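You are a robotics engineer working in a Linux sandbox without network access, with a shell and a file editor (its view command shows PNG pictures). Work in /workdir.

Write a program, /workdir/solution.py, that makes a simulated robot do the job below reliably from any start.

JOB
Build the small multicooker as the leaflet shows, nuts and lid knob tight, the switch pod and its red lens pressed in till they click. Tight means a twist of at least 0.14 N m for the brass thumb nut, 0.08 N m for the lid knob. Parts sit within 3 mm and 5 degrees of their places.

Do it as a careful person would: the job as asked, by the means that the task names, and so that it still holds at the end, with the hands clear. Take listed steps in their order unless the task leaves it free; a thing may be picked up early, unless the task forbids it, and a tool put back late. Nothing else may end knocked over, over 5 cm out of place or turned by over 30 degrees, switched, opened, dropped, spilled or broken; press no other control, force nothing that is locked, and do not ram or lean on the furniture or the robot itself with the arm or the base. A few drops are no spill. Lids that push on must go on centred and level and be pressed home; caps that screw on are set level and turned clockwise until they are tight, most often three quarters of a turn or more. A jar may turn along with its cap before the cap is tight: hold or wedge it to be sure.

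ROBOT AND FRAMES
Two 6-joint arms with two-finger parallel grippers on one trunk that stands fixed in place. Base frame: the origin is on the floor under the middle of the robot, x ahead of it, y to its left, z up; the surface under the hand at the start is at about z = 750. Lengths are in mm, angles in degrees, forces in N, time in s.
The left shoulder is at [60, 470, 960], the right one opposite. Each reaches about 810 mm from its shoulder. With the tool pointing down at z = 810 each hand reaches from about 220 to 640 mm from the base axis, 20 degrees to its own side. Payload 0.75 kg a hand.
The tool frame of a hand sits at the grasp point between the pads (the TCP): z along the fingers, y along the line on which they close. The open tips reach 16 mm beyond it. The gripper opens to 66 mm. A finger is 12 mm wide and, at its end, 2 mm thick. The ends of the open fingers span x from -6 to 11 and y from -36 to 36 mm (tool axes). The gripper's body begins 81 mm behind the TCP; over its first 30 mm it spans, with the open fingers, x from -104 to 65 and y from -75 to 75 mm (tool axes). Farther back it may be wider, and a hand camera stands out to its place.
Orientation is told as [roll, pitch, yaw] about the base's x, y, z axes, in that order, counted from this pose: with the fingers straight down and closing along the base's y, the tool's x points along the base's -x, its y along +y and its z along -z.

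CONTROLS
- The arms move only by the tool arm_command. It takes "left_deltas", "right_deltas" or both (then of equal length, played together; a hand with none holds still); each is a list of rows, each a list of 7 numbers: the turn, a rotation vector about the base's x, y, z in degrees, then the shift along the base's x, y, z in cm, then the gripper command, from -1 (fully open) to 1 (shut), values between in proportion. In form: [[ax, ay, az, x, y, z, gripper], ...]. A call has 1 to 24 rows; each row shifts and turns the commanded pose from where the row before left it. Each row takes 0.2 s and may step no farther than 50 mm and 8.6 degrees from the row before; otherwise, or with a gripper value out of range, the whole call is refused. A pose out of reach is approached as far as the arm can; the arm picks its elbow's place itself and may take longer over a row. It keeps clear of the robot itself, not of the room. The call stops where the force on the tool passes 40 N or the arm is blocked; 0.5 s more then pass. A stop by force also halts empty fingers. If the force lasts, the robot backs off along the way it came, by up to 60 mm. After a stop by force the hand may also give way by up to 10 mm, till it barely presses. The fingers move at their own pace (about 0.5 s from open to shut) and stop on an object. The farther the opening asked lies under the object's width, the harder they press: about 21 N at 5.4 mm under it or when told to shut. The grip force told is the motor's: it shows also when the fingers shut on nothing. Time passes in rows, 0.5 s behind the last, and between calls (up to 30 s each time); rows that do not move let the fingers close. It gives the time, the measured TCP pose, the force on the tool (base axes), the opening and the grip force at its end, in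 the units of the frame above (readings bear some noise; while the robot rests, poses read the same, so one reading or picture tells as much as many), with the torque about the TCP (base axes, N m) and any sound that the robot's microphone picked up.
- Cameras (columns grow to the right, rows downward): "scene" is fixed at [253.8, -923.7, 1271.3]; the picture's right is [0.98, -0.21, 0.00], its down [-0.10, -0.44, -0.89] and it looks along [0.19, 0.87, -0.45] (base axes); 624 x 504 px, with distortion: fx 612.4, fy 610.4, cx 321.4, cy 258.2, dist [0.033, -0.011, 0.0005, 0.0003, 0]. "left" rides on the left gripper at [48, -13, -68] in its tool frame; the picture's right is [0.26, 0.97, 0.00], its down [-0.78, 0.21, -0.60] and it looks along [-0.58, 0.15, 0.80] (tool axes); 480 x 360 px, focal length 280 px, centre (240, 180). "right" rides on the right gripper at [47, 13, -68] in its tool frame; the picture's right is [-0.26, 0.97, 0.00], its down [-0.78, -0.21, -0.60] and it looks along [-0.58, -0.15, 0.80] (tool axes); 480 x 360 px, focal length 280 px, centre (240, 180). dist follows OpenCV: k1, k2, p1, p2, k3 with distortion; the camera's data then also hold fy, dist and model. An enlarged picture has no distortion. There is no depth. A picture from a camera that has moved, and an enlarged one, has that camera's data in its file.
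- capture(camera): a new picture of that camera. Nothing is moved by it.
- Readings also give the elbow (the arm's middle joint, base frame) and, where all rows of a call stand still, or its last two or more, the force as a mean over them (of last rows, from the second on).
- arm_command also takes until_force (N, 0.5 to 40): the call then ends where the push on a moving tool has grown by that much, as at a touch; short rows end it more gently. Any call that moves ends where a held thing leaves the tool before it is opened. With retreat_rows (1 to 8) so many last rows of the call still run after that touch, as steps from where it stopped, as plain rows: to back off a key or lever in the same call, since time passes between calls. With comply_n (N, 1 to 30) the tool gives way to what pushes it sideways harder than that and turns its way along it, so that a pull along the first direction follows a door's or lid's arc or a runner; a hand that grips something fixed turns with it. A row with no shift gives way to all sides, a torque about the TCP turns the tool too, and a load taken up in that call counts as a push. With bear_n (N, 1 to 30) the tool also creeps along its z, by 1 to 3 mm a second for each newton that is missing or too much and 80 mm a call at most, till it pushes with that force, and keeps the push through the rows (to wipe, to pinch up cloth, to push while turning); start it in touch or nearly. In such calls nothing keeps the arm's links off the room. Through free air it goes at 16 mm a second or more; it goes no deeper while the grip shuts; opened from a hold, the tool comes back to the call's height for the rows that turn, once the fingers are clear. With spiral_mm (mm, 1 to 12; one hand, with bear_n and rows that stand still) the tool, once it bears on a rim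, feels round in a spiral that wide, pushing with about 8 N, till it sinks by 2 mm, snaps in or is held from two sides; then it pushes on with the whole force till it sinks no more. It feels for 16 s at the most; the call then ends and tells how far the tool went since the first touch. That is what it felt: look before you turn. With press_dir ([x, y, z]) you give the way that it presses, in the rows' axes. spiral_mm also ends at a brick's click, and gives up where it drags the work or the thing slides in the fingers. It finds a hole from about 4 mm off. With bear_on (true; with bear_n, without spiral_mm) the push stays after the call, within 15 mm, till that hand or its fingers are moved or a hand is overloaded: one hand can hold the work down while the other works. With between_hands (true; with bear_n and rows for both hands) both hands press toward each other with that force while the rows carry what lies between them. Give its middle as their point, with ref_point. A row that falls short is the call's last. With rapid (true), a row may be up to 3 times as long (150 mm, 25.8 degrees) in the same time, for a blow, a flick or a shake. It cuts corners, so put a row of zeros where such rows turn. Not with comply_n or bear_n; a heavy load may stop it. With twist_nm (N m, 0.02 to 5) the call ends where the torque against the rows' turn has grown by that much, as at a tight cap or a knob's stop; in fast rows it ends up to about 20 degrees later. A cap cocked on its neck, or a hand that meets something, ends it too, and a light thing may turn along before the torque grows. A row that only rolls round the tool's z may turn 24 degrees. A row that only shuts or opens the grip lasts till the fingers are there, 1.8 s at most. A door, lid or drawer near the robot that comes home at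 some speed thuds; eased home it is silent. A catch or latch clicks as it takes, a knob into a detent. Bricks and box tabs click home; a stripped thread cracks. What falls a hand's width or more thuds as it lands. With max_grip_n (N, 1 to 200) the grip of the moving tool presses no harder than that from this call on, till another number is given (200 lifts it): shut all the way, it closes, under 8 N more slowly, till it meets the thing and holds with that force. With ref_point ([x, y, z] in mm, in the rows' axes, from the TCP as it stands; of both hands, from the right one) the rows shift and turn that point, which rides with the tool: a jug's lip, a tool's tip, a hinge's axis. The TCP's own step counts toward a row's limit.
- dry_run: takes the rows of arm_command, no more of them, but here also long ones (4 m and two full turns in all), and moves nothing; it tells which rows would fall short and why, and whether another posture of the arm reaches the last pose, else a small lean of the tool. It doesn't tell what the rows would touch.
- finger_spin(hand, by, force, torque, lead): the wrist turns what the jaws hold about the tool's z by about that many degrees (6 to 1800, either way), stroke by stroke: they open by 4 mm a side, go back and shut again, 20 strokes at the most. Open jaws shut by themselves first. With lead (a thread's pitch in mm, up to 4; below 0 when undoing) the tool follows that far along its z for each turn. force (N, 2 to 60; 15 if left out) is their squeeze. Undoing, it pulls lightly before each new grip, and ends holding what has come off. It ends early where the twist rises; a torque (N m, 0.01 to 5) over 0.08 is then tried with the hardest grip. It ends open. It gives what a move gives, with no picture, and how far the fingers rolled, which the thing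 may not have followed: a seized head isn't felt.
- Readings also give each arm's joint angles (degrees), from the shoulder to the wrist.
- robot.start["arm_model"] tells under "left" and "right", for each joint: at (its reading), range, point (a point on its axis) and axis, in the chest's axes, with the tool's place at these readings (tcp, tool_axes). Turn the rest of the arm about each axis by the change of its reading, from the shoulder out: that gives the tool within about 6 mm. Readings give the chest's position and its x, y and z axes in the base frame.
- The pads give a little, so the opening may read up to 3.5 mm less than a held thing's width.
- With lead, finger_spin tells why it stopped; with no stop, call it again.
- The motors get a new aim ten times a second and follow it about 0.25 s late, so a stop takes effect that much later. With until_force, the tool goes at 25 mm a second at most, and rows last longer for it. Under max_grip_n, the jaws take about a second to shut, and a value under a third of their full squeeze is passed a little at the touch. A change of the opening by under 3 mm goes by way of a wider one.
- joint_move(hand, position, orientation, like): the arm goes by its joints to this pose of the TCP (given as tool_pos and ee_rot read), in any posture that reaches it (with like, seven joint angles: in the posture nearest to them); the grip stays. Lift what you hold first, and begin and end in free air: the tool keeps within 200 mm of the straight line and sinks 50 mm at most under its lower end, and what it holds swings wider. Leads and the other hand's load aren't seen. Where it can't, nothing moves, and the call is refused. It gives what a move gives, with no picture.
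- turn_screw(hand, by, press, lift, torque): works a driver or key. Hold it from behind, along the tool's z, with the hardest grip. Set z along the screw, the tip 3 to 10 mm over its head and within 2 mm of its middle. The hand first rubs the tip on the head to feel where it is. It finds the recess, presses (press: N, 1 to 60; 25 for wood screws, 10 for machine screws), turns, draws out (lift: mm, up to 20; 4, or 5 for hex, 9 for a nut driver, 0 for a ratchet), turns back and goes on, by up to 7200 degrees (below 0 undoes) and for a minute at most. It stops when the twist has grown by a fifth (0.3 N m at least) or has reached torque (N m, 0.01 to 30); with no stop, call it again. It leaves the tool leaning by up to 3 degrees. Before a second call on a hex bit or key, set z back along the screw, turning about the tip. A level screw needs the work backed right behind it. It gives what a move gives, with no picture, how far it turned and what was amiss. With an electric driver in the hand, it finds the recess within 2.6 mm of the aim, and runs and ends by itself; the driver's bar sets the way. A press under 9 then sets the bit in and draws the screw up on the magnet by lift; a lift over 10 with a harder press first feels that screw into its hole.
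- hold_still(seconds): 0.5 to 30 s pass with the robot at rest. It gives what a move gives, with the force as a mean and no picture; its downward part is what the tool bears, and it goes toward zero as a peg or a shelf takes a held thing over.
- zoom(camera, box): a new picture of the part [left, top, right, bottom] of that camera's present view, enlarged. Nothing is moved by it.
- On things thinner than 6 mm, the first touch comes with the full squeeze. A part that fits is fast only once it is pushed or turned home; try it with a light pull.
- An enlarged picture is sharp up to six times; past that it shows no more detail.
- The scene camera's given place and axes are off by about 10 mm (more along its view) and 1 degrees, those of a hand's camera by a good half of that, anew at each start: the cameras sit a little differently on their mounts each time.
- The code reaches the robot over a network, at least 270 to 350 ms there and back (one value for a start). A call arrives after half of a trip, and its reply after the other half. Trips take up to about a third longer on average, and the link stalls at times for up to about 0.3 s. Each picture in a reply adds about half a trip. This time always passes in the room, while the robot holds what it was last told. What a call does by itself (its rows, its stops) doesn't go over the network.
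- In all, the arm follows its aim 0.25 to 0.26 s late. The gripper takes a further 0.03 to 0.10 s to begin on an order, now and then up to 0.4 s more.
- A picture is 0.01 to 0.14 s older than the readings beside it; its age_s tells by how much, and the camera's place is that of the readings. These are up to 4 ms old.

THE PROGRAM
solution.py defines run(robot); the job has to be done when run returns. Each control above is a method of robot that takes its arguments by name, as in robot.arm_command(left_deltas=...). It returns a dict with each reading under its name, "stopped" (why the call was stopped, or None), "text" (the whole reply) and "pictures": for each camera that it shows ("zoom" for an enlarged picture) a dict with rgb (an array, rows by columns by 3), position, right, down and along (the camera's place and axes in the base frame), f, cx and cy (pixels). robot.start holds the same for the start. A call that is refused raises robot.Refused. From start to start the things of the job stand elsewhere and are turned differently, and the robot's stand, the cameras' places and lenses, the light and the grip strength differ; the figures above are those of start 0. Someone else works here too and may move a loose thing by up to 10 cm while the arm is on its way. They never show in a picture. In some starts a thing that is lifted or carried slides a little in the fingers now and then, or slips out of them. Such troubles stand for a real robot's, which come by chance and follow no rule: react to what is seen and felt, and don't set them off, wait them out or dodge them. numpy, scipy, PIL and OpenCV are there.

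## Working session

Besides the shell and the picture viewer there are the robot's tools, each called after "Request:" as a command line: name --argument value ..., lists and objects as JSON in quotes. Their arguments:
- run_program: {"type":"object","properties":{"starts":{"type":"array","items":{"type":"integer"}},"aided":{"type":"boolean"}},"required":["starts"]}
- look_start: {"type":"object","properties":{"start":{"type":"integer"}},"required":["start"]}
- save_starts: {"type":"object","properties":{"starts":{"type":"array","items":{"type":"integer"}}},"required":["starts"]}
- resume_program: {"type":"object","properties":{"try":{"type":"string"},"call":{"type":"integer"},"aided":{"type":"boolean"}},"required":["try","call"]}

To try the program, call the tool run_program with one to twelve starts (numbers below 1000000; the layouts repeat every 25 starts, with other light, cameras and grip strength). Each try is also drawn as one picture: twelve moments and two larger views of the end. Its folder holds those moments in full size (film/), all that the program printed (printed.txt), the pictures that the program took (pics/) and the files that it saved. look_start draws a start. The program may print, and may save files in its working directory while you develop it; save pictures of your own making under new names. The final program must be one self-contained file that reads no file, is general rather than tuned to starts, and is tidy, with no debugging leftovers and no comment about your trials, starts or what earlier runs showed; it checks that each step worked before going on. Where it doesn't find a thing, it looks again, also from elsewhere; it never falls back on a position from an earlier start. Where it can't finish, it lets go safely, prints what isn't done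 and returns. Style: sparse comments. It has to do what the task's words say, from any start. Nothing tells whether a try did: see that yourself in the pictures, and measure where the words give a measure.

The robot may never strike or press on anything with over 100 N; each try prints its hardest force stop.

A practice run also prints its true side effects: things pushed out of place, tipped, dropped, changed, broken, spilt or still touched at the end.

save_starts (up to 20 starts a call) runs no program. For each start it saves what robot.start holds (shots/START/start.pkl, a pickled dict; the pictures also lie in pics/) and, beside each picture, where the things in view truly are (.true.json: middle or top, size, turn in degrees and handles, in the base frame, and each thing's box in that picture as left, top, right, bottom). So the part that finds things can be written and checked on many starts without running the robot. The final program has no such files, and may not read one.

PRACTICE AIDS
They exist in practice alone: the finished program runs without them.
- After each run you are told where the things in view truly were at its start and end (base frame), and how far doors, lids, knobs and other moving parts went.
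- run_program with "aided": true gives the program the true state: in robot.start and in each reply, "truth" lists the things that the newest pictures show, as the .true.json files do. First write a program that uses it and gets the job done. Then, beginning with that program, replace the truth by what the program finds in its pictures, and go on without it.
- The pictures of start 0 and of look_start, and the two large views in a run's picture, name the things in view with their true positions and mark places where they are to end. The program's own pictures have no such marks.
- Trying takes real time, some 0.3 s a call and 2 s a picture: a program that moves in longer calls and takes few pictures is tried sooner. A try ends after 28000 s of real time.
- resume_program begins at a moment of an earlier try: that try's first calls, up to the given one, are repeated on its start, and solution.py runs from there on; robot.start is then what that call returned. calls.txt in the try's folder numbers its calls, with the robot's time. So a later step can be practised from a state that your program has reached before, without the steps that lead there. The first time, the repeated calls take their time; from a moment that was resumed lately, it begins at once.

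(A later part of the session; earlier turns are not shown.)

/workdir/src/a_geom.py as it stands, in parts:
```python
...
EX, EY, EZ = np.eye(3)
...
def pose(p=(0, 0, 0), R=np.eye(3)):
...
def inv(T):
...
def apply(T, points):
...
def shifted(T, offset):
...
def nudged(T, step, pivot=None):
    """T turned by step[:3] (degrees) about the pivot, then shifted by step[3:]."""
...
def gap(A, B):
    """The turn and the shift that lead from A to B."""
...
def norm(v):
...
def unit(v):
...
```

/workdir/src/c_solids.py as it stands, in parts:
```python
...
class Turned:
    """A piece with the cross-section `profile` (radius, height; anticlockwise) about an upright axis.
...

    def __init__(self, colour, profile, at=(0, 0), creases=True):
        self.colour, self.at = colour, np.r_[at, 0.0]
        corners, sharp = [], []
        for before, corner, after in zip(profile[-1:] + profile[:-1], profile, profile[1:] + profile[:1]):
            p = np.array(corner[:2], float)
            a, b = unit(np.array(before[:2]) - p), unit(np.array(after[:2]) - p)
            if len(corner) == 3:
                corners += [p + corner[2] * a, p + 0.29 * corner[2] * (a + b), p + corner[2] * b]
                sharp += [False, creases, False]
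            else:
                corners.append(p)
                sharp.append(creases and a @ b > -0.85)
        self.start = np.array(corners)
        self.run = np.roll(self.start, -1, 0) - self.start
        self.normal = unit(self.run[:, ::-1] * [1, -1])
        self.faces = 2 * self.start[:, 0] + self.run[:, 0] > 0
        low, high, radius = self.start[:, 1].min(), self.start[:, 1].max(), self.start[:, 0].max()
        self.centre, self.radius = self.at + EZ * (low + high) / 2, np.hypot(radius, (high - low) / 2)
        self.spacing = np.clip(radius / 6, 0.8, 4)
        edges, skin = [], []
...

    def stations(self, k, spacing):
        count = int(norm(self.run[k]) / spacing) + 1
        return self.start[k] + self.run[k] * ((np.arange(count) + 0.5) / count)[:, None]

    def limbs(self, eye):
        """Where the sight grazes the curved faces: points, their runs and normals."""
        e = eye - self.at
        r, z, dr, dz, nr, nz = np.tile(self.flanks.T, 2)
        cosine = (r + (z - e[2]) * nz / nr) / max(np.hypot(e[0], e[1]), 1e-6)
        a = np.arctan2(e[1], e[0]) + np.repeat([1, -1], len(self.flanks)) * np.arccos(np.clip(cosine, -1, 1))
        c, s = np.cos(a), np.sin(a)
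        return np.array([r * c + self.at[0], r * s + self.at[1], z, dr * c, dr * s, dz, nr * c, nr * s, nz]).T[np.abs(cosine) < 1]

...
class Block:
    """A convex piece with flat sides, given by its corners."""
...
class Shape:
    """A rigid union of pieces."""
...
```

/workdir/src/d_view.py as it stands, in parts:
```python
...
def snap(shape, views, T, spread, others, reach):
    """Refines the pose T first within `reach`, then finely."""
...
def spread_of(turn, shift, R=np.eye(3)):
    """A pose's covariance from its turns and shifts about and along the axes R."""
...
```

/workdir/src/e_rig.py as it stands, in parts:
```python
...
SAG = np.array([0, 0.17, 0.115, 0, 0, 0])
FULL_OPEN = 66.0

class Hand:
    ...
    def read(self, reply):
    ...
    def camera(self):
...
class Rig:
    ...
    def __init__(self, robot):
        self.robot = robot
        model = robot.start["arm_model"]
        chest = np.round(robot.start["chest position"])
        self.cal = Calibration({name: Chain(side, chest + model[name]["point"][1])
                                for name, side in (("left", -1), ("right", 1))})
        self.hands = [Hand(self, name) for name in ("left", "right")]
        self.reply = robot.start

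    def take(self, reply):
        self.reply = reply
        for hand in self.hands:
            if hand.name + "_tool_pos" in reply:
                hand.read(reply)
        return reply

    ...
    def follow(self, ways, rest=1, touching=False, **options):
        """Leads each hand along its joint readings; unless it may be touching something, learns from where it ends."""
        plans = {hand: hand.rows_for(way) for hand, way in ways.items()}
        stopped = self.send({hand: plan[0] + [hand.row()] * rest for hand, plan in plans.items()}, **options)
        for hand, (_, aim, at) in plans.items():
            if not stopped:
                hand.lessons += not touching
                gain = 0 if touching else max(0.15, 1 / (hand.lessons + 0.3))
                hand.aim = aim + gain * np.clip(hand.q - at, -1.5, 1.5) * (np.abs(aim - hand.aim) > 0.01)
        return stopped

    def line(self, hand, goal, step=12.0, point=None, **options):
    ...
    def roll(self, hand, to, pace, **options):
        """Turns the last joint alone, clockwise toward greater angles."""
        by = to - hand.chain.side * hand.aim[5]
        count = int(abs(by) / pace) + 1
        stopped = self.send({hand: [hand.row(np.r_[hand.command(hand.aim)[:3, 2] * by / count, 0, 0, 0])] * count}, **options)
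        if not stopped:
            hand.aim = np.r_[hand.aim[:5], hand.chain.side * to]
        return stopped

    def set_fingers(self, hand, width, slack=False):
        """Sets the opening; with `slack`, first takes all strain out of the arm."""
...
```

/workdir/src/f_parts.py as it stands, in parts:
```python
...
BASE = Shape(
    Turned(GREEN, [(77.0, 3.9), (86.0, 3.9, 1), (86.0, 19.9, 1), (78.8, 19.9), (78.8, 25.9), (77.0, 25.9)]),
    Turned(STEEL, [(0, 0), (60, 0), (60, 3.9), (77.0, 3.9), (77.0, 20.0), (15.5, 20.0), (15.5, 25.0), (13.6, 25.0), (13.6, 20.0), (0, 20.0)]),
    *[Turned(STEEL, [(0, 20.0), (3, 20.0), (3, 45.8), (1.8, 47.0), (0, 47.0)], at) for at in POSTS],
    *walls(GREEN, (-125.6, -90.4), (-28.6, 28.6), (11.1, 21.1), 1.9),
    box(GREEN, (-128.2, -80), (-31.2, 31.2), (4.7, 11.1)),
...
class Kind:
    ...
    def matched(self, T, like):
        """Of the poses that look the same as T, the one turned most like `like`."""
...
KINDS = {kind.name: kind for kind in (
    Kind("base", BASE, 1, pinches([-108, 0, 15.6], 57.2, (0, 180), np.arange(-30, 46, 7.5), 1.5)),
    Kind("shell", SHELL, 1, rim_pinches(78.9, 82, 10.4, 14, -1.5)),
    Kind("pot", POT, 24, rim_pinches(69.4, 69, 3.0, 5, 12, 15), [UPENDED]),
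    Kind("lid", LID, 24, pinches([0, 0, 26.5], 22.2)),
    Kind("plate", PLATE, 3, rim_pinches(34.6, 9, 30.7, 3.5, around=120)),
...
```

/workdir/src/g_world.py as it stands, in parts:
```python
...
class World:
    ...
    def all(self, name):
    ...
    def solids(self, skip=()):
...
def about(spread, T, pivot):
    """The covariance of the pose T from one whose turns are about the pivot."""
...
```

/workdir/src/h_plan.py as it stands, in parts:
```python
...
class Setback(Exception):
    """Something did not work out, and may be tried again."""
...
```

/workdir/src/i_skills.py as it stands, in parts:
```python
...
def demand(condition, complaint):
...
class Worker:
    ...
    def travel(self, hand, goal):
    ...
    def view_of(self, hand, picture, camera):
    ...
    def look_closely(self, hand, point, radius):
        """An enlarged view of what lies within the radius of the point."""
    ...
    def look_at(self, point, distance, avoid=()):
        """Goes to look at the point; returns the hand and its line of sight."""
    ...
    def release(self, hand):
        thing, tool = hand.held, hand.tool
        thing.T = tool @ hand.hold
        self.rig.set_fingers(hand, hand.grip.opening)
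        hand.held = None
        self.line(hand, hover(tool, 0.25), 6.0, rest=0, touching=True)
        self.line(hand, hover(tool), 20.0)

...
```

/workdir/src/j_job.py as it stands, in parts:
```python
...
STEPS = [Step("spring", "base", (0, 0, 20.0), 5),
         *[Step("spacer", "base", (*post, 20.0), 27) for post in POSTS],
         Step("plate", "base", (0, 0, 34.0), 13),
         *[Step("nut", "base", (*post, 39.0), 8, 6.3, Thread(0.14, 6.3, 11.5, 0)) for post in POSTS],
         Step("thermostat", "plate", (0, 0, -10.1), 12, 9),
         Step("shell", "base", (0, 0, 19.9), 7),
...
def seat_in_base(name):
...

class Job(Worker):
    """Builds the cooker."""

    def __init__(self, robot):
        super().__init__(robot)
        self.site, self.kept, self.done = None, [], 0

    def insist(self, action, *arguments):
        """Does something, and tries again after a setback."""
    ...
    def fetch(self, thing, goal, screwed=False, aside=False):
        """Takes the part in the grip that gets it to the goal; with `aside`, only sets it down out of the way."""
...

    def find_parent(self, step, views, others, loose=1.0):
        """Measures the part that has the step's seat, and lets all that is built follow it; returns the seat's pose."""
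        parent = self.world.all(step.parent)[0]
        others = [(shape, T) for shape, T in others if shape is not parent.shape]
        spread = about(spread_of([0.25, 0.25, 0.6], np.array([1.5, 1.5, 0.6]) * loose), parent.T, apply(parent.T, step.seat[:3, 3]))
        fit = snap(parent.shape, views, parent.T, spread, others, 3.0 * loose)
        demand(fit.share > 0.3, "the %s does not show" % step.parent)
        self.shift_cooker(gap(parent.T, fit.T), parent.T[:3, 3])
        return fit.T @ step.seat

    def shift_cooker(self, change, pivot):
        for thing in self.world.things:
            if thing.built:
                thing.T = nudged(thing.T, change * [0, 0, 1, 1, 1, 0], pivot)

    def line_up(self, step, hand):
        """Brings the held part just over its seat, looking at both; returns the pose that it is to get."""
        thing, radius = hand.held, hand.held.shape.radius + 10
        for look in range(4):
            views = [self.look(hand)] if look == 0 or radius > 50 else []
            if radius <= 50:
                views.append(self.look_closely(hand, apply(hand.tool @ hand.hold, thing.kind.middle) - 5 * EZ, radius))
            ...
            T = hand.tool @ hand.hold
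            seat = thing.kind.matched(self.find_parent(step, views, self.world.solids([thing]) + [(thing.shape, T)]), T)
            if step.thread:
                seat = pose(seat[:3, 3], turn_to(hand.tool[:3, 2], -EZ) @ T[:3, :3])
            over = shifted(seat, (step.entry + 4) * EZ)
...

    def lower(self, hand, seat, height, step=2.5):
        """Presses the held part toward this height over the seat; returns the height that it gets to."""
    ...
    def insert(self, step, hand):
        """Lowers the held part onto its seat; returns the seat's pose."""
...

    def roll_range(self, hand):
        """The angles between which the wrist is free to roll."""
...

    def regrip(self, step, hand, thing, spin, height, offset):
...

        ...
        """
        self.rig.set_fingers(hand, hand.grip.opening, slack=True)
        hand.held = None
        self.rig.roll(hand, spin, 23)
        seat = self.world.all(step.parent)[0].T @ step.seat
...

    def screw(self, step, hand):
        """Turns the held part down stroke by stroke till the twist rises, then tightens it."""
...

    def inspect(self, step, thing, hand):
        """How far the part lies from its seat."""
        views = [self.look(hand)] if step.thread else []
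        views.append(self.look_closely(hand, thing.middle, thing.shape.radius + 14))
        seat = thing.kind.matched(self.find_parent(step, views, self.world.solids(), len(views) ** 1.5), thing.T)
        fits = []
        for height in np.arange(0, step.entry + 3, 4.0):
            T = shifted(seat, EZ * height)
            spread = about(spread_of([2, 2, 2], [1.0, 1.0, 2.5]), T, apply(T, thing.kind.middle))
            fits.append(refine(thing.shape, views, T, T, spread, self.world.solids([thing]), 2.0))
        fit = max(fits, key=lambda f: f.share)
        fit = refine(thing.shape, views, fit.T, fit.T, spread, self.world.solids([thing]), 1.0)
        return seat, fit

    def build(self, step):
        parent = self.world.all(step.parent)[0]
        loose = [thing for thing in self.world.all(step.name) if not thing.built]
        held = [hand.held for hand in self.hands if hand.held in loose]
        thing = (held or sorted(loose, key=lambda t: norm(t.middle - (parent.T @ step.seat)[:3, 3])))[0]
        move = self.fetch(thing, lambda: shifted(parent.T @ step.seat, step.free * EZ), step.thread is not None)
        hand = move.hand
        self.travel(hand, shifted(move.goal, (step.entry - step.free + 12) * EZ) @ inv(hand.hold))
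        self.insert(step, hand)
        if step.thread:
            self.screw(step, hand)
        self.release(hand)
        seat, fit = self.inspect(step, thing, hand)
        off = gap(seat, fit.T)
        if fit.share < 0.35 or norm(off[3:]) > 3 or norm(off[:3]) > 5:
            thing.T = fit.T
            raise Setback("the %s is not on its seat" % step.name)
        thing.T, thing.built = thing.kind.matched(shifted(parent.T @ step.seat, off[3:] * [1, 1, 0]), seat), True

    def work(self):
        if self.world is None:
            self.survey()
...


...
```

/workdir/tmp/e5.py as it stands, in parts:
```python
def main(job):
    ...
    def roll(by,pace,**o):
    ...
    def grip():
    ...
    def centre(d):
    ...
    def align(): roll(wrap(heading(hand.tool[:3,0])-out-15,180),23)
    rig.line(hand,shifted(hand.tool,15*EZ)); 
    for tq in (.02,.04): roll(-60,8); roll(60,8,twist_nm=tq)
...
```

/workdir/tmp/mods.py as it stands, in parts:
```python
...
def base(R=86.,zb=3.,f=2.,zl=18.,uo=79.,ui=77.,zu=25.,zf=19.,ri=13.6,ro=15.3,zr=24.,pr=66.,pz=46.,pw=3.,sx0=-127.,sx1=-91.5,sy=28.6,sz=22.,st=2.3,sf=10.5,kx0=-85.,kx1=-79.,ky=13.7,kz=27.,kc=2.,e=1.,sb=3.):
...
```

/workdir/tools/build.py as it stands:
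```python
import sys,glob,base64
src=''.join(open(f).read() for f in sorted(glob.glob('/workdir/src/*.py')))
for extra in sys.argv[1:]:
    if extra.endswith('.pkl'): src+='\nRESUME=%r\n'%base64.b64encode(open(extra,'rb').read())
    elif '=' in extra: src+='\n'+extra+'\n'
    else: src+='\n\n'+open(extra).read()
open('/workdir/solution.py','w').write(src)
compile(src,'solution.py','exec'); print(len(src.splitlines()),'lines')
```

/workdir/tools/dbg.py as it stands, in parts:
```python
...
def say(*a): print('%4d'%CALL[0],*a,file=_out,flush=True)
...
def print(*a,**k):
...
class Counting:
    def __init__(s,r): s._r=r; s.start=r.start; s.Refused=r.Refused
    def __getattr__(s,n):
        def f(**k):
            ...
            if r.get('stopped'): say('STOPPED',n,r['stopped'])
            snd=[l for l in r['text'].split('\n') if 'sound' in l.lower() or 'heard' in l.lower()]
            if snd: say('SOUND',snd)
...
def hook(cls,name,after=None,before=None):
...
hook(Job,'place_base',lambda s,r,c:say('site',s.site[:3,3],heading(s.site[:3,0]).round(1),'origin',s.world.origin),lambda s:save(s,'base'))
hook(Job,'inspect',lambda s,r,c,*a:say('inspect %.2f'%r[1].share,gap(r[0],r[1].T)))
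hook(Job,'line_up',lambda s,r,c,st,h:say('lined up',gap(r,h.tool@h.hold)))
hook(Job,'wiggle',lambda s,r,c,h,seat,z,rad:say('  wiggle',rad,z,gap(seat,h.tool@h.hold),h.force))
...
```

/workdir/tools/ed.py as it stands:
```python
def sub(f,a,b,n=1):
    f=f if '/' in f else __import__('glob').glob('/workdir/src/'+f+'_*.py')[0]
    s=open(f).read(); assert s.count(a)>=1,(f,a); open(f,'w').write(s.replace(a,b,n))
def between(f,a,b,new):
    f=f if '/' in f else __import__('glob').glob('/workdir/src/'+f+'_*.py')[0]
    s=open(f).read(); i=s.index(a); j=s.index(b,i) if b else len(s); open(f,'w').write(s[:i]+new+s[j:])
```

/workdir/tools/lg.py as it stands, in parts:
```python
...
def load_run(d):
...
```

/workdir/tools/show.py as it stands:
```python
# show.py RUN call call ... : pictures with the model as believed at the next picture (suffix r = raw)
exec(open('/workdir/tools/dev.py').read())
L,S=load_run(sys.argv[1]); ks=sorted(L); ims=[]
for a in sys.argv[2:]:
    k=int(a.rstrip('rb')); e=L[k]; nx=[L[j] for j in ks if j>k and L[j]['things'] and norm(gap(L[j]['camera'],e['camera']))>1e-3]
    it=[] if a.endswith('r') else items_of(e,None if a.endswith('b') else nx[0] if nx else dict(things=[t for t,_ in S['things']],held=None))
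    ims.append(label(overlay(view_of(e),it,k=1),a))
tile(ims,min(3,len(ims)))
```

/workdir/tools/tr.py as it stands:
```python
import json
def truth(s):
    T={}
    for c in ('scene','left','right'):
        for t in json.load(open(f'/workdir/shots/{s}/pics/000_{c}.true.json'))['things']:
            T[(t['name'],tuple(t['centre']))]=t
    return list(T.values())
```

```bash
cd /workdir && python - <<'EOF'
import pickle,numpy as np
np.set_printoptions(suppress=True,precision=2,linewidth=200)
J=pickle.load(open('runs/025_start0/joints.pkl','rb'))
for e in J:
    if e['call']<206: print(e['call'],'q0',e['q0'][:5],'aim0-q0',(e['aim0']-e['q0'])[:3],'want',(e['at']-e['q0'])[:5],'got',(e['q']-e['q0'])[:5],'daim',(e['aim']-e['aim0'])[:3],len(e['rows']))
EOF
python tools/show.py 025_start0 236 237 237b
```

```text
153 q0 [49.64 32.36 77.75 -0.3  71.12] aim0-q0 [ 0.29 -0.62 -0.41] want [-21.06 -13.34  29.03   0.31 -15.29] got [-20.95 -13.26  28.74   0.18 -14.81] daim [-21.61 -12.    29.92] 24
156 q0 [ 28.68  19.11 106.48  -0.11  56.3 ] aim0-q0 [-0.35  0.66  0.73] want [-0.55  5.04  1.88  0.92 -6.9 ] got [-0.37  5.07  1.75  0.64 -6.72] daim [-0.46  5.12  1.63] 3
157 q0 [ 28.32  24.18 108.24   0.52  49.59] aim0-q0 [-0.41  0.71  0.59] want [-0.16  2.33  0.57  0.33 -2.98] got [-0.02  2.17  0.55 -0.01 -2.76] daim [-0.01  2.35  0.46] 3
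158 q0 [ 28.3   26.34 108.79   0.51  46.82] aim0-q0 [-0.4   0.87  0.5 ] want [-0.12  0.    0.    0.28 -0.04] got [-0.01 -0.    0.05  0.03 -0.02] daim [0.02 0.   0.  ] 1
160 q0 [ 28.09  26.38 108.83   1.11  46.91] aim0-q0 [-0.15  0.83  0.46] want [ 13.46  22.1  -54.91  -1.14  32.23] got [ 13.54  21.89 -54.8   -1.21  32.02] daim [ 13.87  22.   -54.89] 13
163 q0 [41.63 48.27 54.03 -0.1  78.93] aim0-q0 [0.19 0.91 0.39] want [ 0.    1.    0.    0.07 -0.56] got [ 0.    1.21 -0.02  0.11 -0.14] daim [0.   0.82 0.  ] 2
165 q0 [41.63 49.48 54.01  0.01 78.79] aim0-q0 [0.19 0.55 0.41] want [ 0.    0.    1.08  0.04 -1.88] got [-0.02  0.22  0.53 -0.02 -1.47] daim [0.   0.   1.15] 3
170 q0 [41.56 49.84 53.46 -0.01 78.19] aim0-q0 [-0.01 -0.08  1.07] want [ 0.    0.    1.74  0.   -1.54] got [ 0.03 -0.06  0.49  0.03 -0.53] daim [0.   0.   1.15] 2
171 q0 [41.59 49.78 53.95  0.02 77.66] aim0-q0 [-0.04 -0.02  1.54] want [ 0.    0.    1.36 -0.09 -1.12] got [-0.    0.05  0.15 -0.04 -0.12] daim [0.  0.  0.3] 2
177 q0 [41.57 50.   52.76 -0.18 78.87] aim0-q0 [ 0.   -0.06  1.05] want [-0.17  0.    2.13  0.22 -2.01] got [-0.01 -0.04  1.06  0.05 -1.42] daim [-0.43  0.    1.56] 2
178 q0 [41.56 49.96 53.82 -0.13 77.44] aim0-q0 [-0.39 -0.02  1.39] want [-0.16  0.    1.15  0.16 -0.66] got [ 0.    0.03  0.64  0.01 -0.46] daim [-0.02  0.    0.24] 2
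179 q0 [41.56 49.99 54.46 -0.12 76.98] aim0-q0 [-0.4  -0.04  0.91] want [-0.16  0.    0.45  0.15 -0.15] got [-0.03 -0.02  0.07  0.01 -0.03] daim [-0.02  0.    0.03] 1
180 q0 [41.54 49.97 54.53 -0.11 76.95] aim0-q0 [-0.37 -0.03  0.81] want [-0.13  0.    0.42  0.14 -0.15] got [-0.21  0.    0.38  0.2  -0.32] daim [-0.02  0.    0.09] 1
186 q0 [41.37 49.93 54.74  0.43 77.25] aim0-q0 [0.   0.01 0.38] want [ 0.   -0.32  0.89 -0.46 -0.88] got [-0.05 -0.04  0.21 -0.47 -0.1 ] daim [ 0.   -1.06  1.  ] 1
192 q0 [41.28 49.9  54.97  0.11 77.39] aim0-q0 [ 0.01 -0.03  0.17] want [ 0.    0.    0.12 -0.32 -0.66] got [ 0.01 -0.01 -0.01 -0.4  -0.53] daim [0.   0.   0.43] 1
203 q0 [41.22 49.85 54.86  0.15 77.18] aim0-q0 [ 0.01 -0.01  0.19] want [ 0.    0.    0.32 -0.33 -0.48] got [-0.   -0.01  0.16 -0.15 -0.53] daim [0.   0.   0.61] 1
204 q0 [41.22 49.83 55.02 -0.   76.65] aim0-q0 [0.01 0.01 0.62] want [ 0.    0.    0.19 -0.18  0.  ] got [ 0.01 -0.02  0.2  -0.02 -0.09] daim [0.   0.   0.05] 1
```

View /workdir/tmp/m.png

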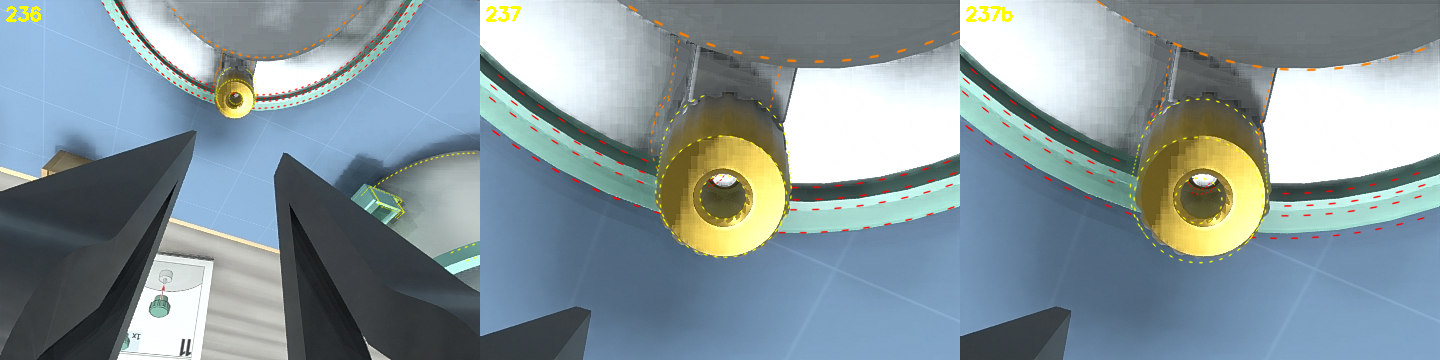

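```bash
cd /workdir && python - <<'EOF'
s=open('tmp/e5.py').read()
s=s[:s.index("    rig.line(hand,shifted")]+'''    seat=shifted(base.T@step.seat,[6.,3.,-.7])
    for d,pace,by in ((11,8,32),(11,16,32),(11,23,45),(4,8,32),(4,23,45),(11,23,45)):
        centre(d); grip(); roll(by,pace); rig.set_fingers(hand,28.6); align()
    centre(11)
'''
open('tmp/e6.py','w').write(s)
EOF
python tools/build.py tools/dbg.py runs/024_start0/state_324.pkl tmp/e6.py
```

```text
2263 lines
```

Request:
resume_program --try "024_start0" --call 324 --aided true

```text
start 0: the program ran to its end; ended at 728 s after 60 calls; force stops 0; side effects: none; picture: runs/026_start0/film.png
truly, at the start (base frame, mm): ceramic spacer middle [336.0, 174.0, 769.0], turned -58.0 degrees; ceramic spacer middle [300.0, 142.0, 769.0], turned -96.0 degrees; ceramic spacer middle [590.0, 161.0, 769.0], turned 115.0 degrees; coil spring middle [495.0, 175.0, 770.0], turned 6.0 degrees; heating plate middle [348.0, 380.0, 769.0], turned -90.0 degrees; round thermostat middle [387.0, 153.0, 774.0], turned 61.0 degrees; cooker shell middle [535.0, 332.0, 806.0], turned -90.0 degrees; small black pot middle [557.0, -160.0, 800.0], turned -166.0 degrees; steel lid middle [337.0, -390.0, 782.0], turned -115.0 degrees; drip cup middle [594.0, -439.0, 768.0], turned -92.0 degrees; paddle holder middle [613.0, -385.0, 785.0], turned -19.0 degrees; rice paddle middle [593.0, 29.0, 829.0], turned -90.0 degrees; brass thumb nut middle [430.0, -95.0, 771.0], turned 12.0 degrees; brass thumb nut middle [288.0, 22.0, 771.0], turned -64.0 degrees; brass thumb nut middle [406.0, -258.0, 771.0], turned 176.0 degrees; switch pod middle [596.0, -304.0, 785.0], turned -12.0 degrees
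truly, at the end (base frame, mm): ceramic spacer middle [372.0, 142.0, 789.0], turned -16.0 degrees; ceramic spacer middle [479.0, 101.0, 789.0], turned 154.0 degrees; coil spring middle [414.0, 90.0, 790.0], turned 104.0 degrees; heating plate middle [409.0, 79.0, 803.0], turned 159.0 degrees; round thermostat middle [442.0, 450.0, 774.0], turned 137.0 degrees; small black pot middle [557.0, -160.0, 800.0], turned -166.0 degrees; steel lid middle [337.0, -390.0, 782.0], turned -115.0 degrees; drip cup middle [594.0, -439.0, 768.0], turned -92.0 degrees; paddle holder middle [613.0, -385.0, 785.0], turned -19.0 degrees; rice paddle middle [594.0, 29.0, 829.0], turned -90.0 degrees; brass thumb nut middle [430.0, -95.0, 771.0], turned 12.0 degrees; brass thumb nut middle [479.0, 102.0, 810.0], turned -95.0 degrees; brass thumb nut middle [406.0, -258.0, 771.0], turned 176.0 degrees; switch pod middle [596.0, -304.0, 785.0], turned -12.0 degrees; pilot lens middle [246.0, 46.0, 760.0], turned 139.0 degrees; lid knob middle [290.0, -157.0, 774.0], turned 53.0 degrees
done 5 calls 384 t=728 cpu=6 wall=105
```

```bash
cd /workdir && cat runs/026_start0/trace.txt | cut -c1-170 | grep -v "roll -"
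```

```text
 326    TRUE [('heating p', [408.0, 79.0, 803.0], 160.0), ('brass thu', [478.0, 103.0, 810.0], -91.0)]
 326   nut 0.70 [ 0.4 -0.6  0.   0.1  1.2  0.5]
 328   settle [ 0.4 -0.9  5.1] 2
 330 roll 32 {} q6 144.8 lag 0.3 [ 0.4  1.7 -6.4] F [ 3.8 -0.3  0.2] M [0.15, -0.2, 0.09] 16.9 16.0 654.4
 334    TRUE [('heating p', [409.0, 78.0, 803.0], 159.0), ('brass thu', [479.0, 101.0, 810.0], -95.0)]
 334   nut 0.75 [ 0.2 -0.4  0.   1.  -2.1  0.6]
 336   settle [-0.6 -3.4  8.4] 2
 338 roll 32 {} q6 145.5 lag 0.4 [ 2.4  4.4 -9.1] F [-0.2 -0.5 -1.3] M [-0.08, 0.01, 0.0] 0.1 16.3 665.7
 342    TRUE [('heating p', [409.0, 78.0, 803.0], 159.0), ('brass thu', [479.0, 101.0, 810.0], -95.0)]
 342   nut 0.76 [ 0.3 -0.6  0.  -0.2 -0.1  0.7]
 347   settle [-0.1 -0.6  0.7] 5
 349 roll 45 {} q6 158.4 lag 0.7 [-0.   0.5 -0.4] F [ 1.   0.8 -0.8] M [0.08, 0.06, 0.08] 18.8 21.5 680.3
 353    TRUE [('heating p', [409.0, 78.0, 803.0], 159.0), ('brass thu', [479.0, 101.0, 810.0], -96.0)]
 353   nut 0.72 [ 0.2 -0.5  0.   0.3 -0.1  0.6]
 358   settle [ 0.5  0.  -1.4] 5
 360 roll 32 {} q6 145.8 lag 0.7 [0.7 0.2 1.2] F [ 3.  -1.4 -0.1] M [-0.02, -0.02, 0.19] 18.9 20.9 695.8
 364    TRUE [('heating p', [409.0, 78.0, 803.0], 159.0), ('brass thu', [479.0, 101.0, 810.0], -96.0)]
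 364   nut 0.73 [ 0.3 -0.4  0.  -0.1  0.2  0.5]
 369   settle [0.2 0.8 1.9] 5
 371 roll 45 {} q6 157.8 lag 1.1 [-1.1  0.4 -1.6] F [ 2.1 -0.7  0. ] M [-0.01, 0.07, 0.08] 19.0 20.9 710.4
 375    TRUE [('heating p', [409.0, 78.0, 803.0], 159.0), ('brass thu', [479.0, 101.0, 810.0], -95.0)]
 375   nut 0.69 [ 0.4 -0.5  0.  -0.1  0.5  0.5]
 376   settle [ 0.4 -0.2  0.9] 1
 378 roll 45 {} q6 157.8 lag 1.1 [ 1.1  0.7 -1.3] F [1.1 0.2 0. ] M [-0.02, -0.04, 0.06] 18.8 20.3 719.7
 382    TRUE [('heating p', [409.0, 79.0, 803.0], 159.0), ('brass thu', [479.0, 102.0, 810.0], -95.0)]
 382   nut 0.72 [ 0.3 -0.5  0.  -0.   0.1  0.6]
 384   settle [-0.1  0.7  0.6] 2
 384 ===== end t=728 cpu=6 wall=105
```

```bash
cd /workdir && python - <<'EOF'
import pickle,numpy as np
np.set_printoptions(suppress=True,precision=2,linewidth=200)
J=pickle.load(open('runs/026_start0/joints.pkl','rb'))
for e in J:
    print(e['call'],'q0',e['q0'][:5],'aim0-q0',(e['aim0']-e['q0'])[:3],'want',(e['at']-e['q0'])[:5],'got',(e['q']-e['q0'])[:5],'daim',(e['aim']-e['aim0'])[:3],len(e['rows']))
EOF
```

```text
327 q0 [41.1  50.38 54.65 -0.09 76.45] aim0-q0 [-0.02  0.07  0.05] want [ 0.    0.   -0.23  0.09  0.35] got [-0.01 -0.37 -0.53  0.13  0.21] daim [ 0.    0.   -0.76] 1
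328 q0 [41.09 50.02 54.11  0.04 76.66] aim0-q0 [-0.01  0.43 -0.41] want [0.   0.37 0.29 0.   0.15] got [-0.   -0.01  0.03  0.2   0.59] daim [0.   0.67 1.18] 1
335 q0 [40.87 49.68 54.11  0.11 76.92] aim0-q0 [0.22 0.33 0.03] want [ 0.29  1.27 -0.79 -0.03  0.42] got [ 0.31  0.22 -0.46 -0.25  0.14] daim [ 0.33  1.68 -1.3 ] 2
336 q0 [41.17 49.9  53.65 -0.14 77.06] aim0-q0 [ 0.25  1.46 -0.71] want [ 0.    1.05 -0.33  0.17  0.28] got [ 0.04  0.17 -0.29  0.27 -0.09] daim [ 0.    0.32 -0.1 ] 2
343 q0 [41.23 50.02 53.42  0.1  76.95] aim0-q0 [-0.01  0.06 -0.06] want [ 0.    0.88  0.   -0.14  0.31] got [-0.    0.64 -0.08 -0.21  0.59] daim [0.   1.56 0.  ] 2
344 q0 [41.22 50.66 53.34 -0.11 77.53] aim0-q0 [-0.    0.92  0.02] want [ 0.    0.28  0.    0.08 -0.21] got [ 0.    0.05 -0.02  0.23 -0.04] daim [0.   0.08 0.  ] 1
345 q0 [41.22 50.71 53.33  0.12 77.49] aim0-q0 [-0.    0.92  0.03] want [ 0.    0.24  0.   -0.15 -0.15] got [ 0.01  0.05 -0.01 -0.25 -0.37] daim [0.   0.04 0.  ] 1
346 q0 [41.23 50.76 53.32 -0.13 77.12] aim0-q0 [-0.01  0.89  0.04] want [0.   0.   0.   0.07 0.36] got [-0.01  0.09 -0.    0.06  0.59] daim [0. 0. 0.] 1
347 q0 [41.23 50.85 53.32 -0.07 77.72] aim0-q0 [-0.01  0.8   0.04] want [ 0.    0.    0.    0.   -0.29] got [ 0.01  0.02  0.01  0.03 -0.48] daim [0. 0. 0.] 1
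354 q0 [41.09 50.74 53.52  0.08 76.85] aim0-q0 [ 0.14  0.13 -0.19] want [ 0.    0.82  0.    0.19 -0.29] got [ 0.01  0.2   0.09  0.51 -0.71] daim [0.   1.42 0.  ] 2
355 q0 [41.1  50.95 53.62  0.6  76.14] aim0-q0 [ 0.13  1.25 -0.29] want [ 0.    0.57  0.   -0.34  0.33] got [ 0.02  0.15  0.13 -0.45  0.1 ] daim [0.   0.04 0.  ] 2
356 q0 [41.12 51.09 53.74  0.14 76.24] aim0-q0 [ 0.12  1.09 -0.41] want [ 0.    0.43 -0.14  0.06  0.25] got [ 0.02  0.34 -0.29  0.01  0.52] daim [ 0.    0.07 -0.21] 1
357 q0 [41.13 51.44 53.45  0.15 76.76] aim0-q0 [ 0.1   0.8  -0.35] want [ 0.    0.    0.31  0.   -0.43] got [-0.02 -0.05  0.59  0.2  -0.4 ] daim [0.   0.   1.15] 1
358 q0 [41.12 51.39 54.04  0.36 76.36] aim0-q0 [0.11 0.85 0.24] want [ 0.    0.   -0.18 -0.15 -0.13] got [ 0.01  0.07 -0.05 -0.05 -0.32] daim [ 0.    0.   -0.91] 1
365 q0 [40.99 51.38 54.14  0.45 75.86] aim0-q0 [ 0.14  0.08 -0.14] want [ 0.17  0.   -0.27 -0.37  0.4 ] got [ 0.18  0.01 -0.5  -0.53  0.55] daim [ 0.29  0.   -0.61] 1
366 q0 [41.16 51.4  53.64 -0.08 76.41] aim0-q0 [ 0.25  0.06 -0.29] want [0.   0.   0.   0.13 0.14] got [ 0.01 -0.03 -0.03  0.02  0.33] daim [0. 0. 0.] 1
367 q0 [41.18 51.37 53.61 -0.06 76.74] aim0-q0 [ 0.24  0.09 -0.26] want [ 0.    0.    0.    0.08 -0.13] got [-0.   -0.02 -0.01  0.21 -0.62] daim [0. 0. 0.] 1
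368 q0 [41.18 51.35 53.6   0.14 76.12] aim0-q0 [ 0.24  0.11 -0.25] want [ 0.    0.    0.   -0.12  0.52] got [ 0.03  0.01 -0.   -0.27  0.49] daim [0. 0. 0.] 1
369 q0 [41.21 51.36 53.6  -0.12 76.62] aim0-q0 [ 0.21  0.1  -0.25] want [0.   0.   0.   0.07 0.  ] got [-0.01  0.   -0.07  0.05  0.33] daim [0. 0. 0.] 1
376 q0 [41.2  51.29 53.82 -0.07 77.24] aim0-q0 [-0.    0.08 -0.3 ] want [ 0.   -0.4  -0.39 -0.04  0.04] got [-0.01 -0.64 -0.1   0.09 -0.19] daim [ 0.   -1.21 -0.57] 2
383 q0 [41.12 50.5  53.93  0.23 76.95] aim0-q0 [ 0.07  0.15 -0.21] want [ 0.    0.37 -0.45 -0.16  0.3 ] got [ 0.03 -0.02  0.   -0.26 -0.13] daim [ 0.    0.95 -0.72] 1
384 q0 [41.15 50.48 53.94 -0.03 76.83] aim0-q0 [ 0.04  1.06 -0.86] want [ 0.    0.39 -0.45  0.    0.43] got [-0.01  0.2  -0.21 -0.03  0.4 ] daim [ 0.    0.06 -0.07] 1
```

```bash
cd /workdir && cat > tmp/ed1.py <<'EOF'
exec(open('tools/ed.py').read())
sub('c','''        self.colour, self.at = colour, np.r_[at, 0.0]
''','''        self.colour, self.profile, self.at = colour, profile, np.r_[at, 0.0]
''')
sub('c','def __init__(self, colour, profile, at=(0, 0), creases=True):','def __init__(self, colour, profile, at=(0, 0)):')
sub('c','sharp += [False, creases, False]','sharp += [False, True, False]')
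sub('c','sharp.append(creases and a @ b > -0.85)','sharp.append(a @ b > -0.85)')
sub('c','''    def stations(self''','''    def moved(self, offset):
        return Turned(self.colour, [(r, z + offset[2], *rounded) for r, z, *rounded in self.profile], (self.at + offset)[:2])

    def stations(self''')
sub('c','''    def limbs(self, eye):
        return np.zeros''','''    def moved(self, offset):
        return Block(self.colour, self.corners + offset)

    def limbs(self, eye):
        return np.zeros''')
sub('e','''                gain = 0 if touching else max(0.15, 1 / (hand.lessons + 0.3))
                hand.aim = aim + gain * np.clip(hand.q - at, -1.5, 1.5) * (np.abs(aim - hand.aim) > 0.01)
''','''                gain, miss = max(0.15, 1 / (hand.lessons + 0.3)), np.clip(hand.q - at, -1.5, 1.5)
                lesson = gain * miss + 0.8 * (1 - gain) * (miss - np.clip(miss, -NOISE, NOISE))
                hand.aim = aim if touching else aim + lesson * (np.abs(aim - hand.aim) > 0.01)
''')
sub('e','FULL_OPEN = 66.0','NOISE = np.array([0.12, 0.2, 0.3, 0.35, 0.5, 0.4])\nFULL_OPEN = 66.0')
sub('e','''            hand.aim = np.r_[hand.aim[:5], hand.chain.side * to]
''','''            hand.aim = np.r_[(hand.aim if hand.held else hand.q)[:5], hand.chain.side * to]
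''')
sub('j','class Job(Worker):','''@functools.lru_cache(None)
def cooker(count):
    """The shape of the base with so many parts on it."""
    parts = [(BASE, np.zeros(3))] + [(KINDS[s.name].shape, (seat_in_base(s.parent) @ s.seat)[:3, 3]) for s in STEPS[:count]]
    return Shape(*[piece.moved(offset) for shape, offset in parts for piece in shape.pieces])


class Job(Worker):''')
between('j','    def find_parent','    def shift_cooker','''    def find_cooker(self, views, others, count):
        """Measures the base with so many parts on it as a whole."""
        base = self.world.all("base")[0]
        others = [(shape, T) for shape, T in others if not any(t.built and t.T is T for t in self.world.things)]
        fit = snap(cooker(count), views, base.T, spread_of([0.2, 0.2, 1.5], [2.5, 2.5, 0.6]), others, 5.0)
        demand(fit.share > 0.3, "the cooker does not show")
        self.shift_cooker(gap(base.T, fit.T), base.T[:3, 3])

    def find_parent(self, step, views, others):
        """Measures the part that has the step's seat, and lets all that is built follow it; returns the seat's pose."""
        parent = self.world.all(step.parent)[0]
        others = [(shape, T) for shape, T in others if shape is not parent.shape]
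        spread = about(spread_of([0.25, 0.25, 0.5], [1.0, 1.0, 0.5]), parent.T, apply(parent.T, step.seat[:3, 3]))
        fit = snap(parent.shape, views, parent.T, spread, others, 2.0)
        demand(fit.share > 0.3, "the %s does not show" % step.parent)
        self.shift_cooker(gap(parent.T, fit.T), parent.T[:3, 3])
        return fit.T @ step.seat

''')
sub('j','''            seat = thing.kind.matched(self.find_parent(step, views, self.world.solids([thing]) + [(thing.shape, T)]), T)
''','''            others = self.world.solids([thing]) + [(thing.shape, T)]
            if look == 0:
                self.find_cooker(views, others, self.done)
                others = self.world.solids([thing]) + [(thing.shape, T)]
            seat = thing.kind.matched(self.find_parent(step, views, others), T)
''')
between('j','    def inspect','    def work','''    def inspect(self, step, thing, hand):
        """Makes sure that the part lies on its seat, with a look from elsewhere in case of doubt."""
        parent, views = self.world.all(step.parent)[0], []
        for look in range(2):
            if look:
                hand, _ = self.look_at(thing.middle, 130 + thing.shape.radius, [unit(thing.middle - hand.camera[:3, 3])])
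            views += [self.look(hand)] + [self.look_closely(hand, thing.middle, thing.shape.radius + 14)] * (thing.shape.radius < 50)
            self.find_cooker(views, self.world.solids([thing]), self.done + 1)
            seat, others = thing.kind.matched(parent.T @ step.seat, thing.T), self.world.solids([thing])
            Ts = [shifted(seat, EZ * height) for height in np.arange(0, min(step.entry, 30) + 3, 4.0)]
            fit = max((snap(thing.shape, views, T, about(spread_of(2, [1, 1, 2.5]), T, apply(T, thing.kind.middle)), others, 2.0)
                       for T in Ts), key=lambda f: f.share)
            off = gap(seat, fit.T)
            thing.T = fit.T
            if fit.share > 0.35 and norm(off[3:]) < 2.8 and norm(off[:3]) < 4.5:
                thing.T, thing.built = shifted(seat, off[3:] * [1, 1, 0]), True
                return
        raise Setback("the %s is not on its seat" % step.name)

    def build(self, step):
        parent = self.world.all(step.parent)[0]
        loose = [thing for thing in self.world.all(step.name) if not thing.built]
        held = [hand.held for hand in self.hands if hand.held in loose]
        thing = (held or sorted(loose, key=lambda t: norm(t.middle - (parent.T @ step.seat)[:3, 3])))[0]
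        move = self.fetch(thing, lambda: shifted(parent.T @ step.seat, step.free * EZ), step.thread is not None)
        hand = move.hand
        self.travel(hand, shifted(move.goal, (step.entry - step.free + 12) * EZ) @ inv(hand.hold))
        self.insert(step, hand)
        if step.thread:
            self.screw(step, hand)
        self.release(hand)
        self.inspect(step, thing, hand)
        thing.T = shifted(parent.T @ step.seat, thing.T[:3, 3] - (parent.T @ step.seat)[:3, 3])

''')
sub('j','''views += [self.look(hand)] + [self.look_closely(hand, thing.middle, thing.shape.radius + 14)] * (thing.shape.radius < 50)
''','''views.append(self.look(hand))
            if thing.shape.radius < 50:
                views.append(self.look_closely(hand, thing.middle, thing.shape.radius + 14))
''')
sub('j','''                thing.T, thing.built = shifted(seat, off[3:] * [1, 1, 0]), True''','''                thing.T, thing.built = shifted(parent.T @ step.seat, off[3:] * [1, 1, 0]), True''')
sub('j','''        thing.T = shifted(parent.T @ step.seat, thing.T[:3, 3] - (parent.T @ step.seat)[:3, 3])
''','')
sub('j','''        self.rig.set_fingers(hand, hand.grip.opening, slack=True)
        hand.held = None
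''','''        self.rig.set_fingers(hand, hand.grip.opening, slack=True)
        hand.held = None
''')
sub('i','''        self.rig.set_fingers(hand, hand.grip.opening)
        hand.held = None''','''        self.rig.set_fingers(hand, hand.grip.opening, slack=True)
        hand.held = None''')
sub('tools/dbg.py','''hook(Job,'inspect',lambda s,r,c,*a:say('inspect %.2f'%r[1].share,gap(r[0],r[1].T)))
''','''_demand=demand
import sys as _sys
def _tr(fr,ev,arg):
    if ev=='call' and fr.f_code.co_name=='inspect':
        def loc(fr,ev,arg):
            L=fr.f_locals
            if 'off' in L and L['off'] is not LASTOFF[0]: LASTOFF[0]=L['off']; say('inspect %.2f'%L['fit'].share,L['off'])
            return loc
        return loc
LASTOFF=[None]
_inspect=Job.inspect
def _insp(s,*a):
    _sys.settrace(_tr)
    try: return _inspect(s,*a)
    finally: _sys.settrace(None)
Job.inspect=_insp
hook(Job,'find_cooker',lambda s,r,c,*a:say('  cooker %.2f'%LAST[0].share,'len %d'%LAST[0].length,gap(c,LAST[0].T)),lambda s,*a:s.world.all('base')[0].T)
STRICT=99; SETBACKS=[0]
def _strict(s):
    SETBACKS[0]+=1
    if SETBACKS[0]>STRICT: 1/0
hook(Job,'regain',None,_strict)
''')
EOF
python tmp/ed1.py && cat > tmp/t3.py <<'EOF'
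exec(open('/workdir/tools/dev.py').read())
import time
L,S=load_run('025_start0')
t=time.time(); sh=cooker(6); print(time.time()-t); t=time.time(); s2=cooker(18); print(time.time()-t)
e=L[237]; views=[view_of(L[236]),view_of(e)]; T=e['things'][0]
for d in ([0,0,0,0,0,0],[0,0,2,2,-2,0],[0,0,-3,-3,-2,0]):
    T0=nudged(T,np.array(d,float)); t=time.time()
    fit=snap(sh,views,T0,spread_of([.2,.2,1.5],[2.5,2.5,.6]),(),5.); print(fit.share,gap(T,fit.T),time.time()-t)
EOF
cat tools/dev.py | head -40; python tmp/t3.py
```

```text
import sys,pickle,json,glob,os
sys.path.insert(0,'/workdir/tools')
for _f in sorted(glob.glob('/workdir/src/*.py')): exec(compile(open(_f).read(),_f,'exec'))
np.set_printoptions(suppress=True,precision=2,linewidth=200)
from mont import mont
from tr import truth
CH={'left':Chain(-1,[60,470,960]),'right':Chain(1,[60,-470,960])}
def picq(h,p): return CH[h].inverse(pose(p['position'],Rotation.from_matrix(np.array([p['right'],p['down'],p['along']]).T).as_matrix())@inv(MOUNTS[h]))
exec(open('/workdir/tools/draw.py').read())
exec(open('/workdir/tools/tune.py').read())
exec(open('/workdir/tools/plot.py').read())
exec(open('/workdir/tools/sv.py').read())
exec(open('/workdir/tools/lg.py').read())
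0.31415843963623047
1.1307764053344727
0.40979832116347 [-0.09 -0.57  1.27  0.51 -0.87 -0.3 ] 0.11534309387207031
0.40616916784030477 [-0.04 -0.63  1.31  0.49 -0.94 -0.22] 0.11481904983520508
0.40977419999630316 [-0.06 -0.34  1.48 -0.04 -1.22  0.09] 0.11226963996887207
```

```bash
cd /workdir && cat > tmp/ed1.py <<'EOF'
exec(open('tools/ed.py').read())
sub('e','self.reply = robot.start\n','self.reply, self.clicks = robot.start, 0\n')
sub('e','''        self.reply = reply
''','''        self.reply = reply
        self.clicks += "click" in reply["text"]
''')
sub('j','    def roll_range','''    def press(self, step, hand, seat):
        """Presses the held part home, harder and harder."""
        clicks = self.rig.clicks
        for depth in range(3, 22, 3):
            self.lower(hand, seat, -depth)
            if self.rig.clicks > clicks:
                return

    def roll_range''')
sub('j','''        self.insert(step, hand)
''','''        seat = self.insert(step, hand)
        if step.click:
            self.press(step, hand, seat)
''')
sub('tools/dbg.py',"if 'sound' in l.lower() or 'heard' in l.lower()]","if any(w in l.lower() for w in ('sound','heard','click','thud','crack'))]")
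EOF
python tmp/ed1.py; echo 'del STEPS[5:8]' > tmp/nonuts.py; python tools/build.py tools/dbg.py STRICT=0 runs/016_start0/state_151.pkl tmp/nonuts.py
```

```text
2297 lines
```

Request:
resume_program --try "016_start0" --call 151

```text
start 0: the program ran to its end; ended at 505 s after 99 calls; force stops 0; side effects: none; picture: runs/027_start0/film.png
truly, at the start (base frame, mm): ceramic spacer middle [336.0, 174.0, 769.0], turned -58.0 degrees; ceramic spacer middle [300.0, 142.0, 769.0], turned -96.0 degrees; ceramic spacer middle [590.0, 161.0, 769.0], turned 115.0 degrees; coil spring middle [495.0, 175.0, 770.0], turned 6.0 degrees; heating plate middle [348.0, 380.0, 769.0], turned -90.0 degrees; round thermostat middle [387.0, 153.0, 774.0], turned 61.0 degrees; cooker shell middle [535.0, 332.0, 806.0], turned -90.0 degrees; small black pot middle [557.0, -160.0, 800.0], turned -166.0 degrees; steel lid middle [337.0, -390.0, 782.0], turned -115.0 degrees; drip cup middle [594.0, -439.0, 768.0], turned -92.0 degrees; paddle holder middle [613.0, -385.0, 785.0], turned -19.0 degrees; rice paddle middle [593.0, 29.0, 829.0], turned -90.0 degrees; brass thumb nut middle [430.0, -95.0, 771.0], turned 12.0 degrees; brass thumb nut middle [288.0, 22.0, 771.0], turned -64.0 degrees; brass thumb nut middle [406.0, -258.0, 771.0], turned 176.0 degrees; switch pod middle [596.0, -304.0, 785.0], turned -12.0 degrees
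truly, at the end (base frame, mm): ceramic spacer middle [386.0, 24.0, 789.0], turned -112.0 degrees; heating plate middle [403.0, 74.0, 803.0], turned 161.0 degrees; cooker shell middle [407.0, 89.0, 826.0], turned -78.0 degrees; small black pot middle [557.0, -160.0, 800.0], turned -166.0 degrees; steel lid middle [337.0, -390.0, 782.0], turned -115.0 degrees; drip cup middle [594.0, -439.0, 768.0], turned -92.0 degrees; paddle holder middle [613.0, -385.0, 785.0], turned -19.0 degrees; rice paddle middle [594.0, 29.0, 829.0], turned -90.0 degrees; brass thumb nut middle [430.0, -95.0, 771.0], turned 12.0 degrees; brass thumb nut middle [406.0, -258.0, 771.0], turned 176.0 degrees; switch pod middle [298.0, 65.0, 797.0], turned -79.0 degrees; pilot lens middle [301.0, 66.0, 825.0], turned -162.0 degrees; lid knob middle [290.0, -157.0, 774.0], turned 53.0 degrees; cooker base middle [387.0, 83.0, 785.0], turned -79.0 degrees; cooker kit board middle [450.0, 30.0, 769.0], turned -90.0 degrees
Setback: the lens is not on its seat
done 8 calls 250 t=504 cpu=30 wall=304
```

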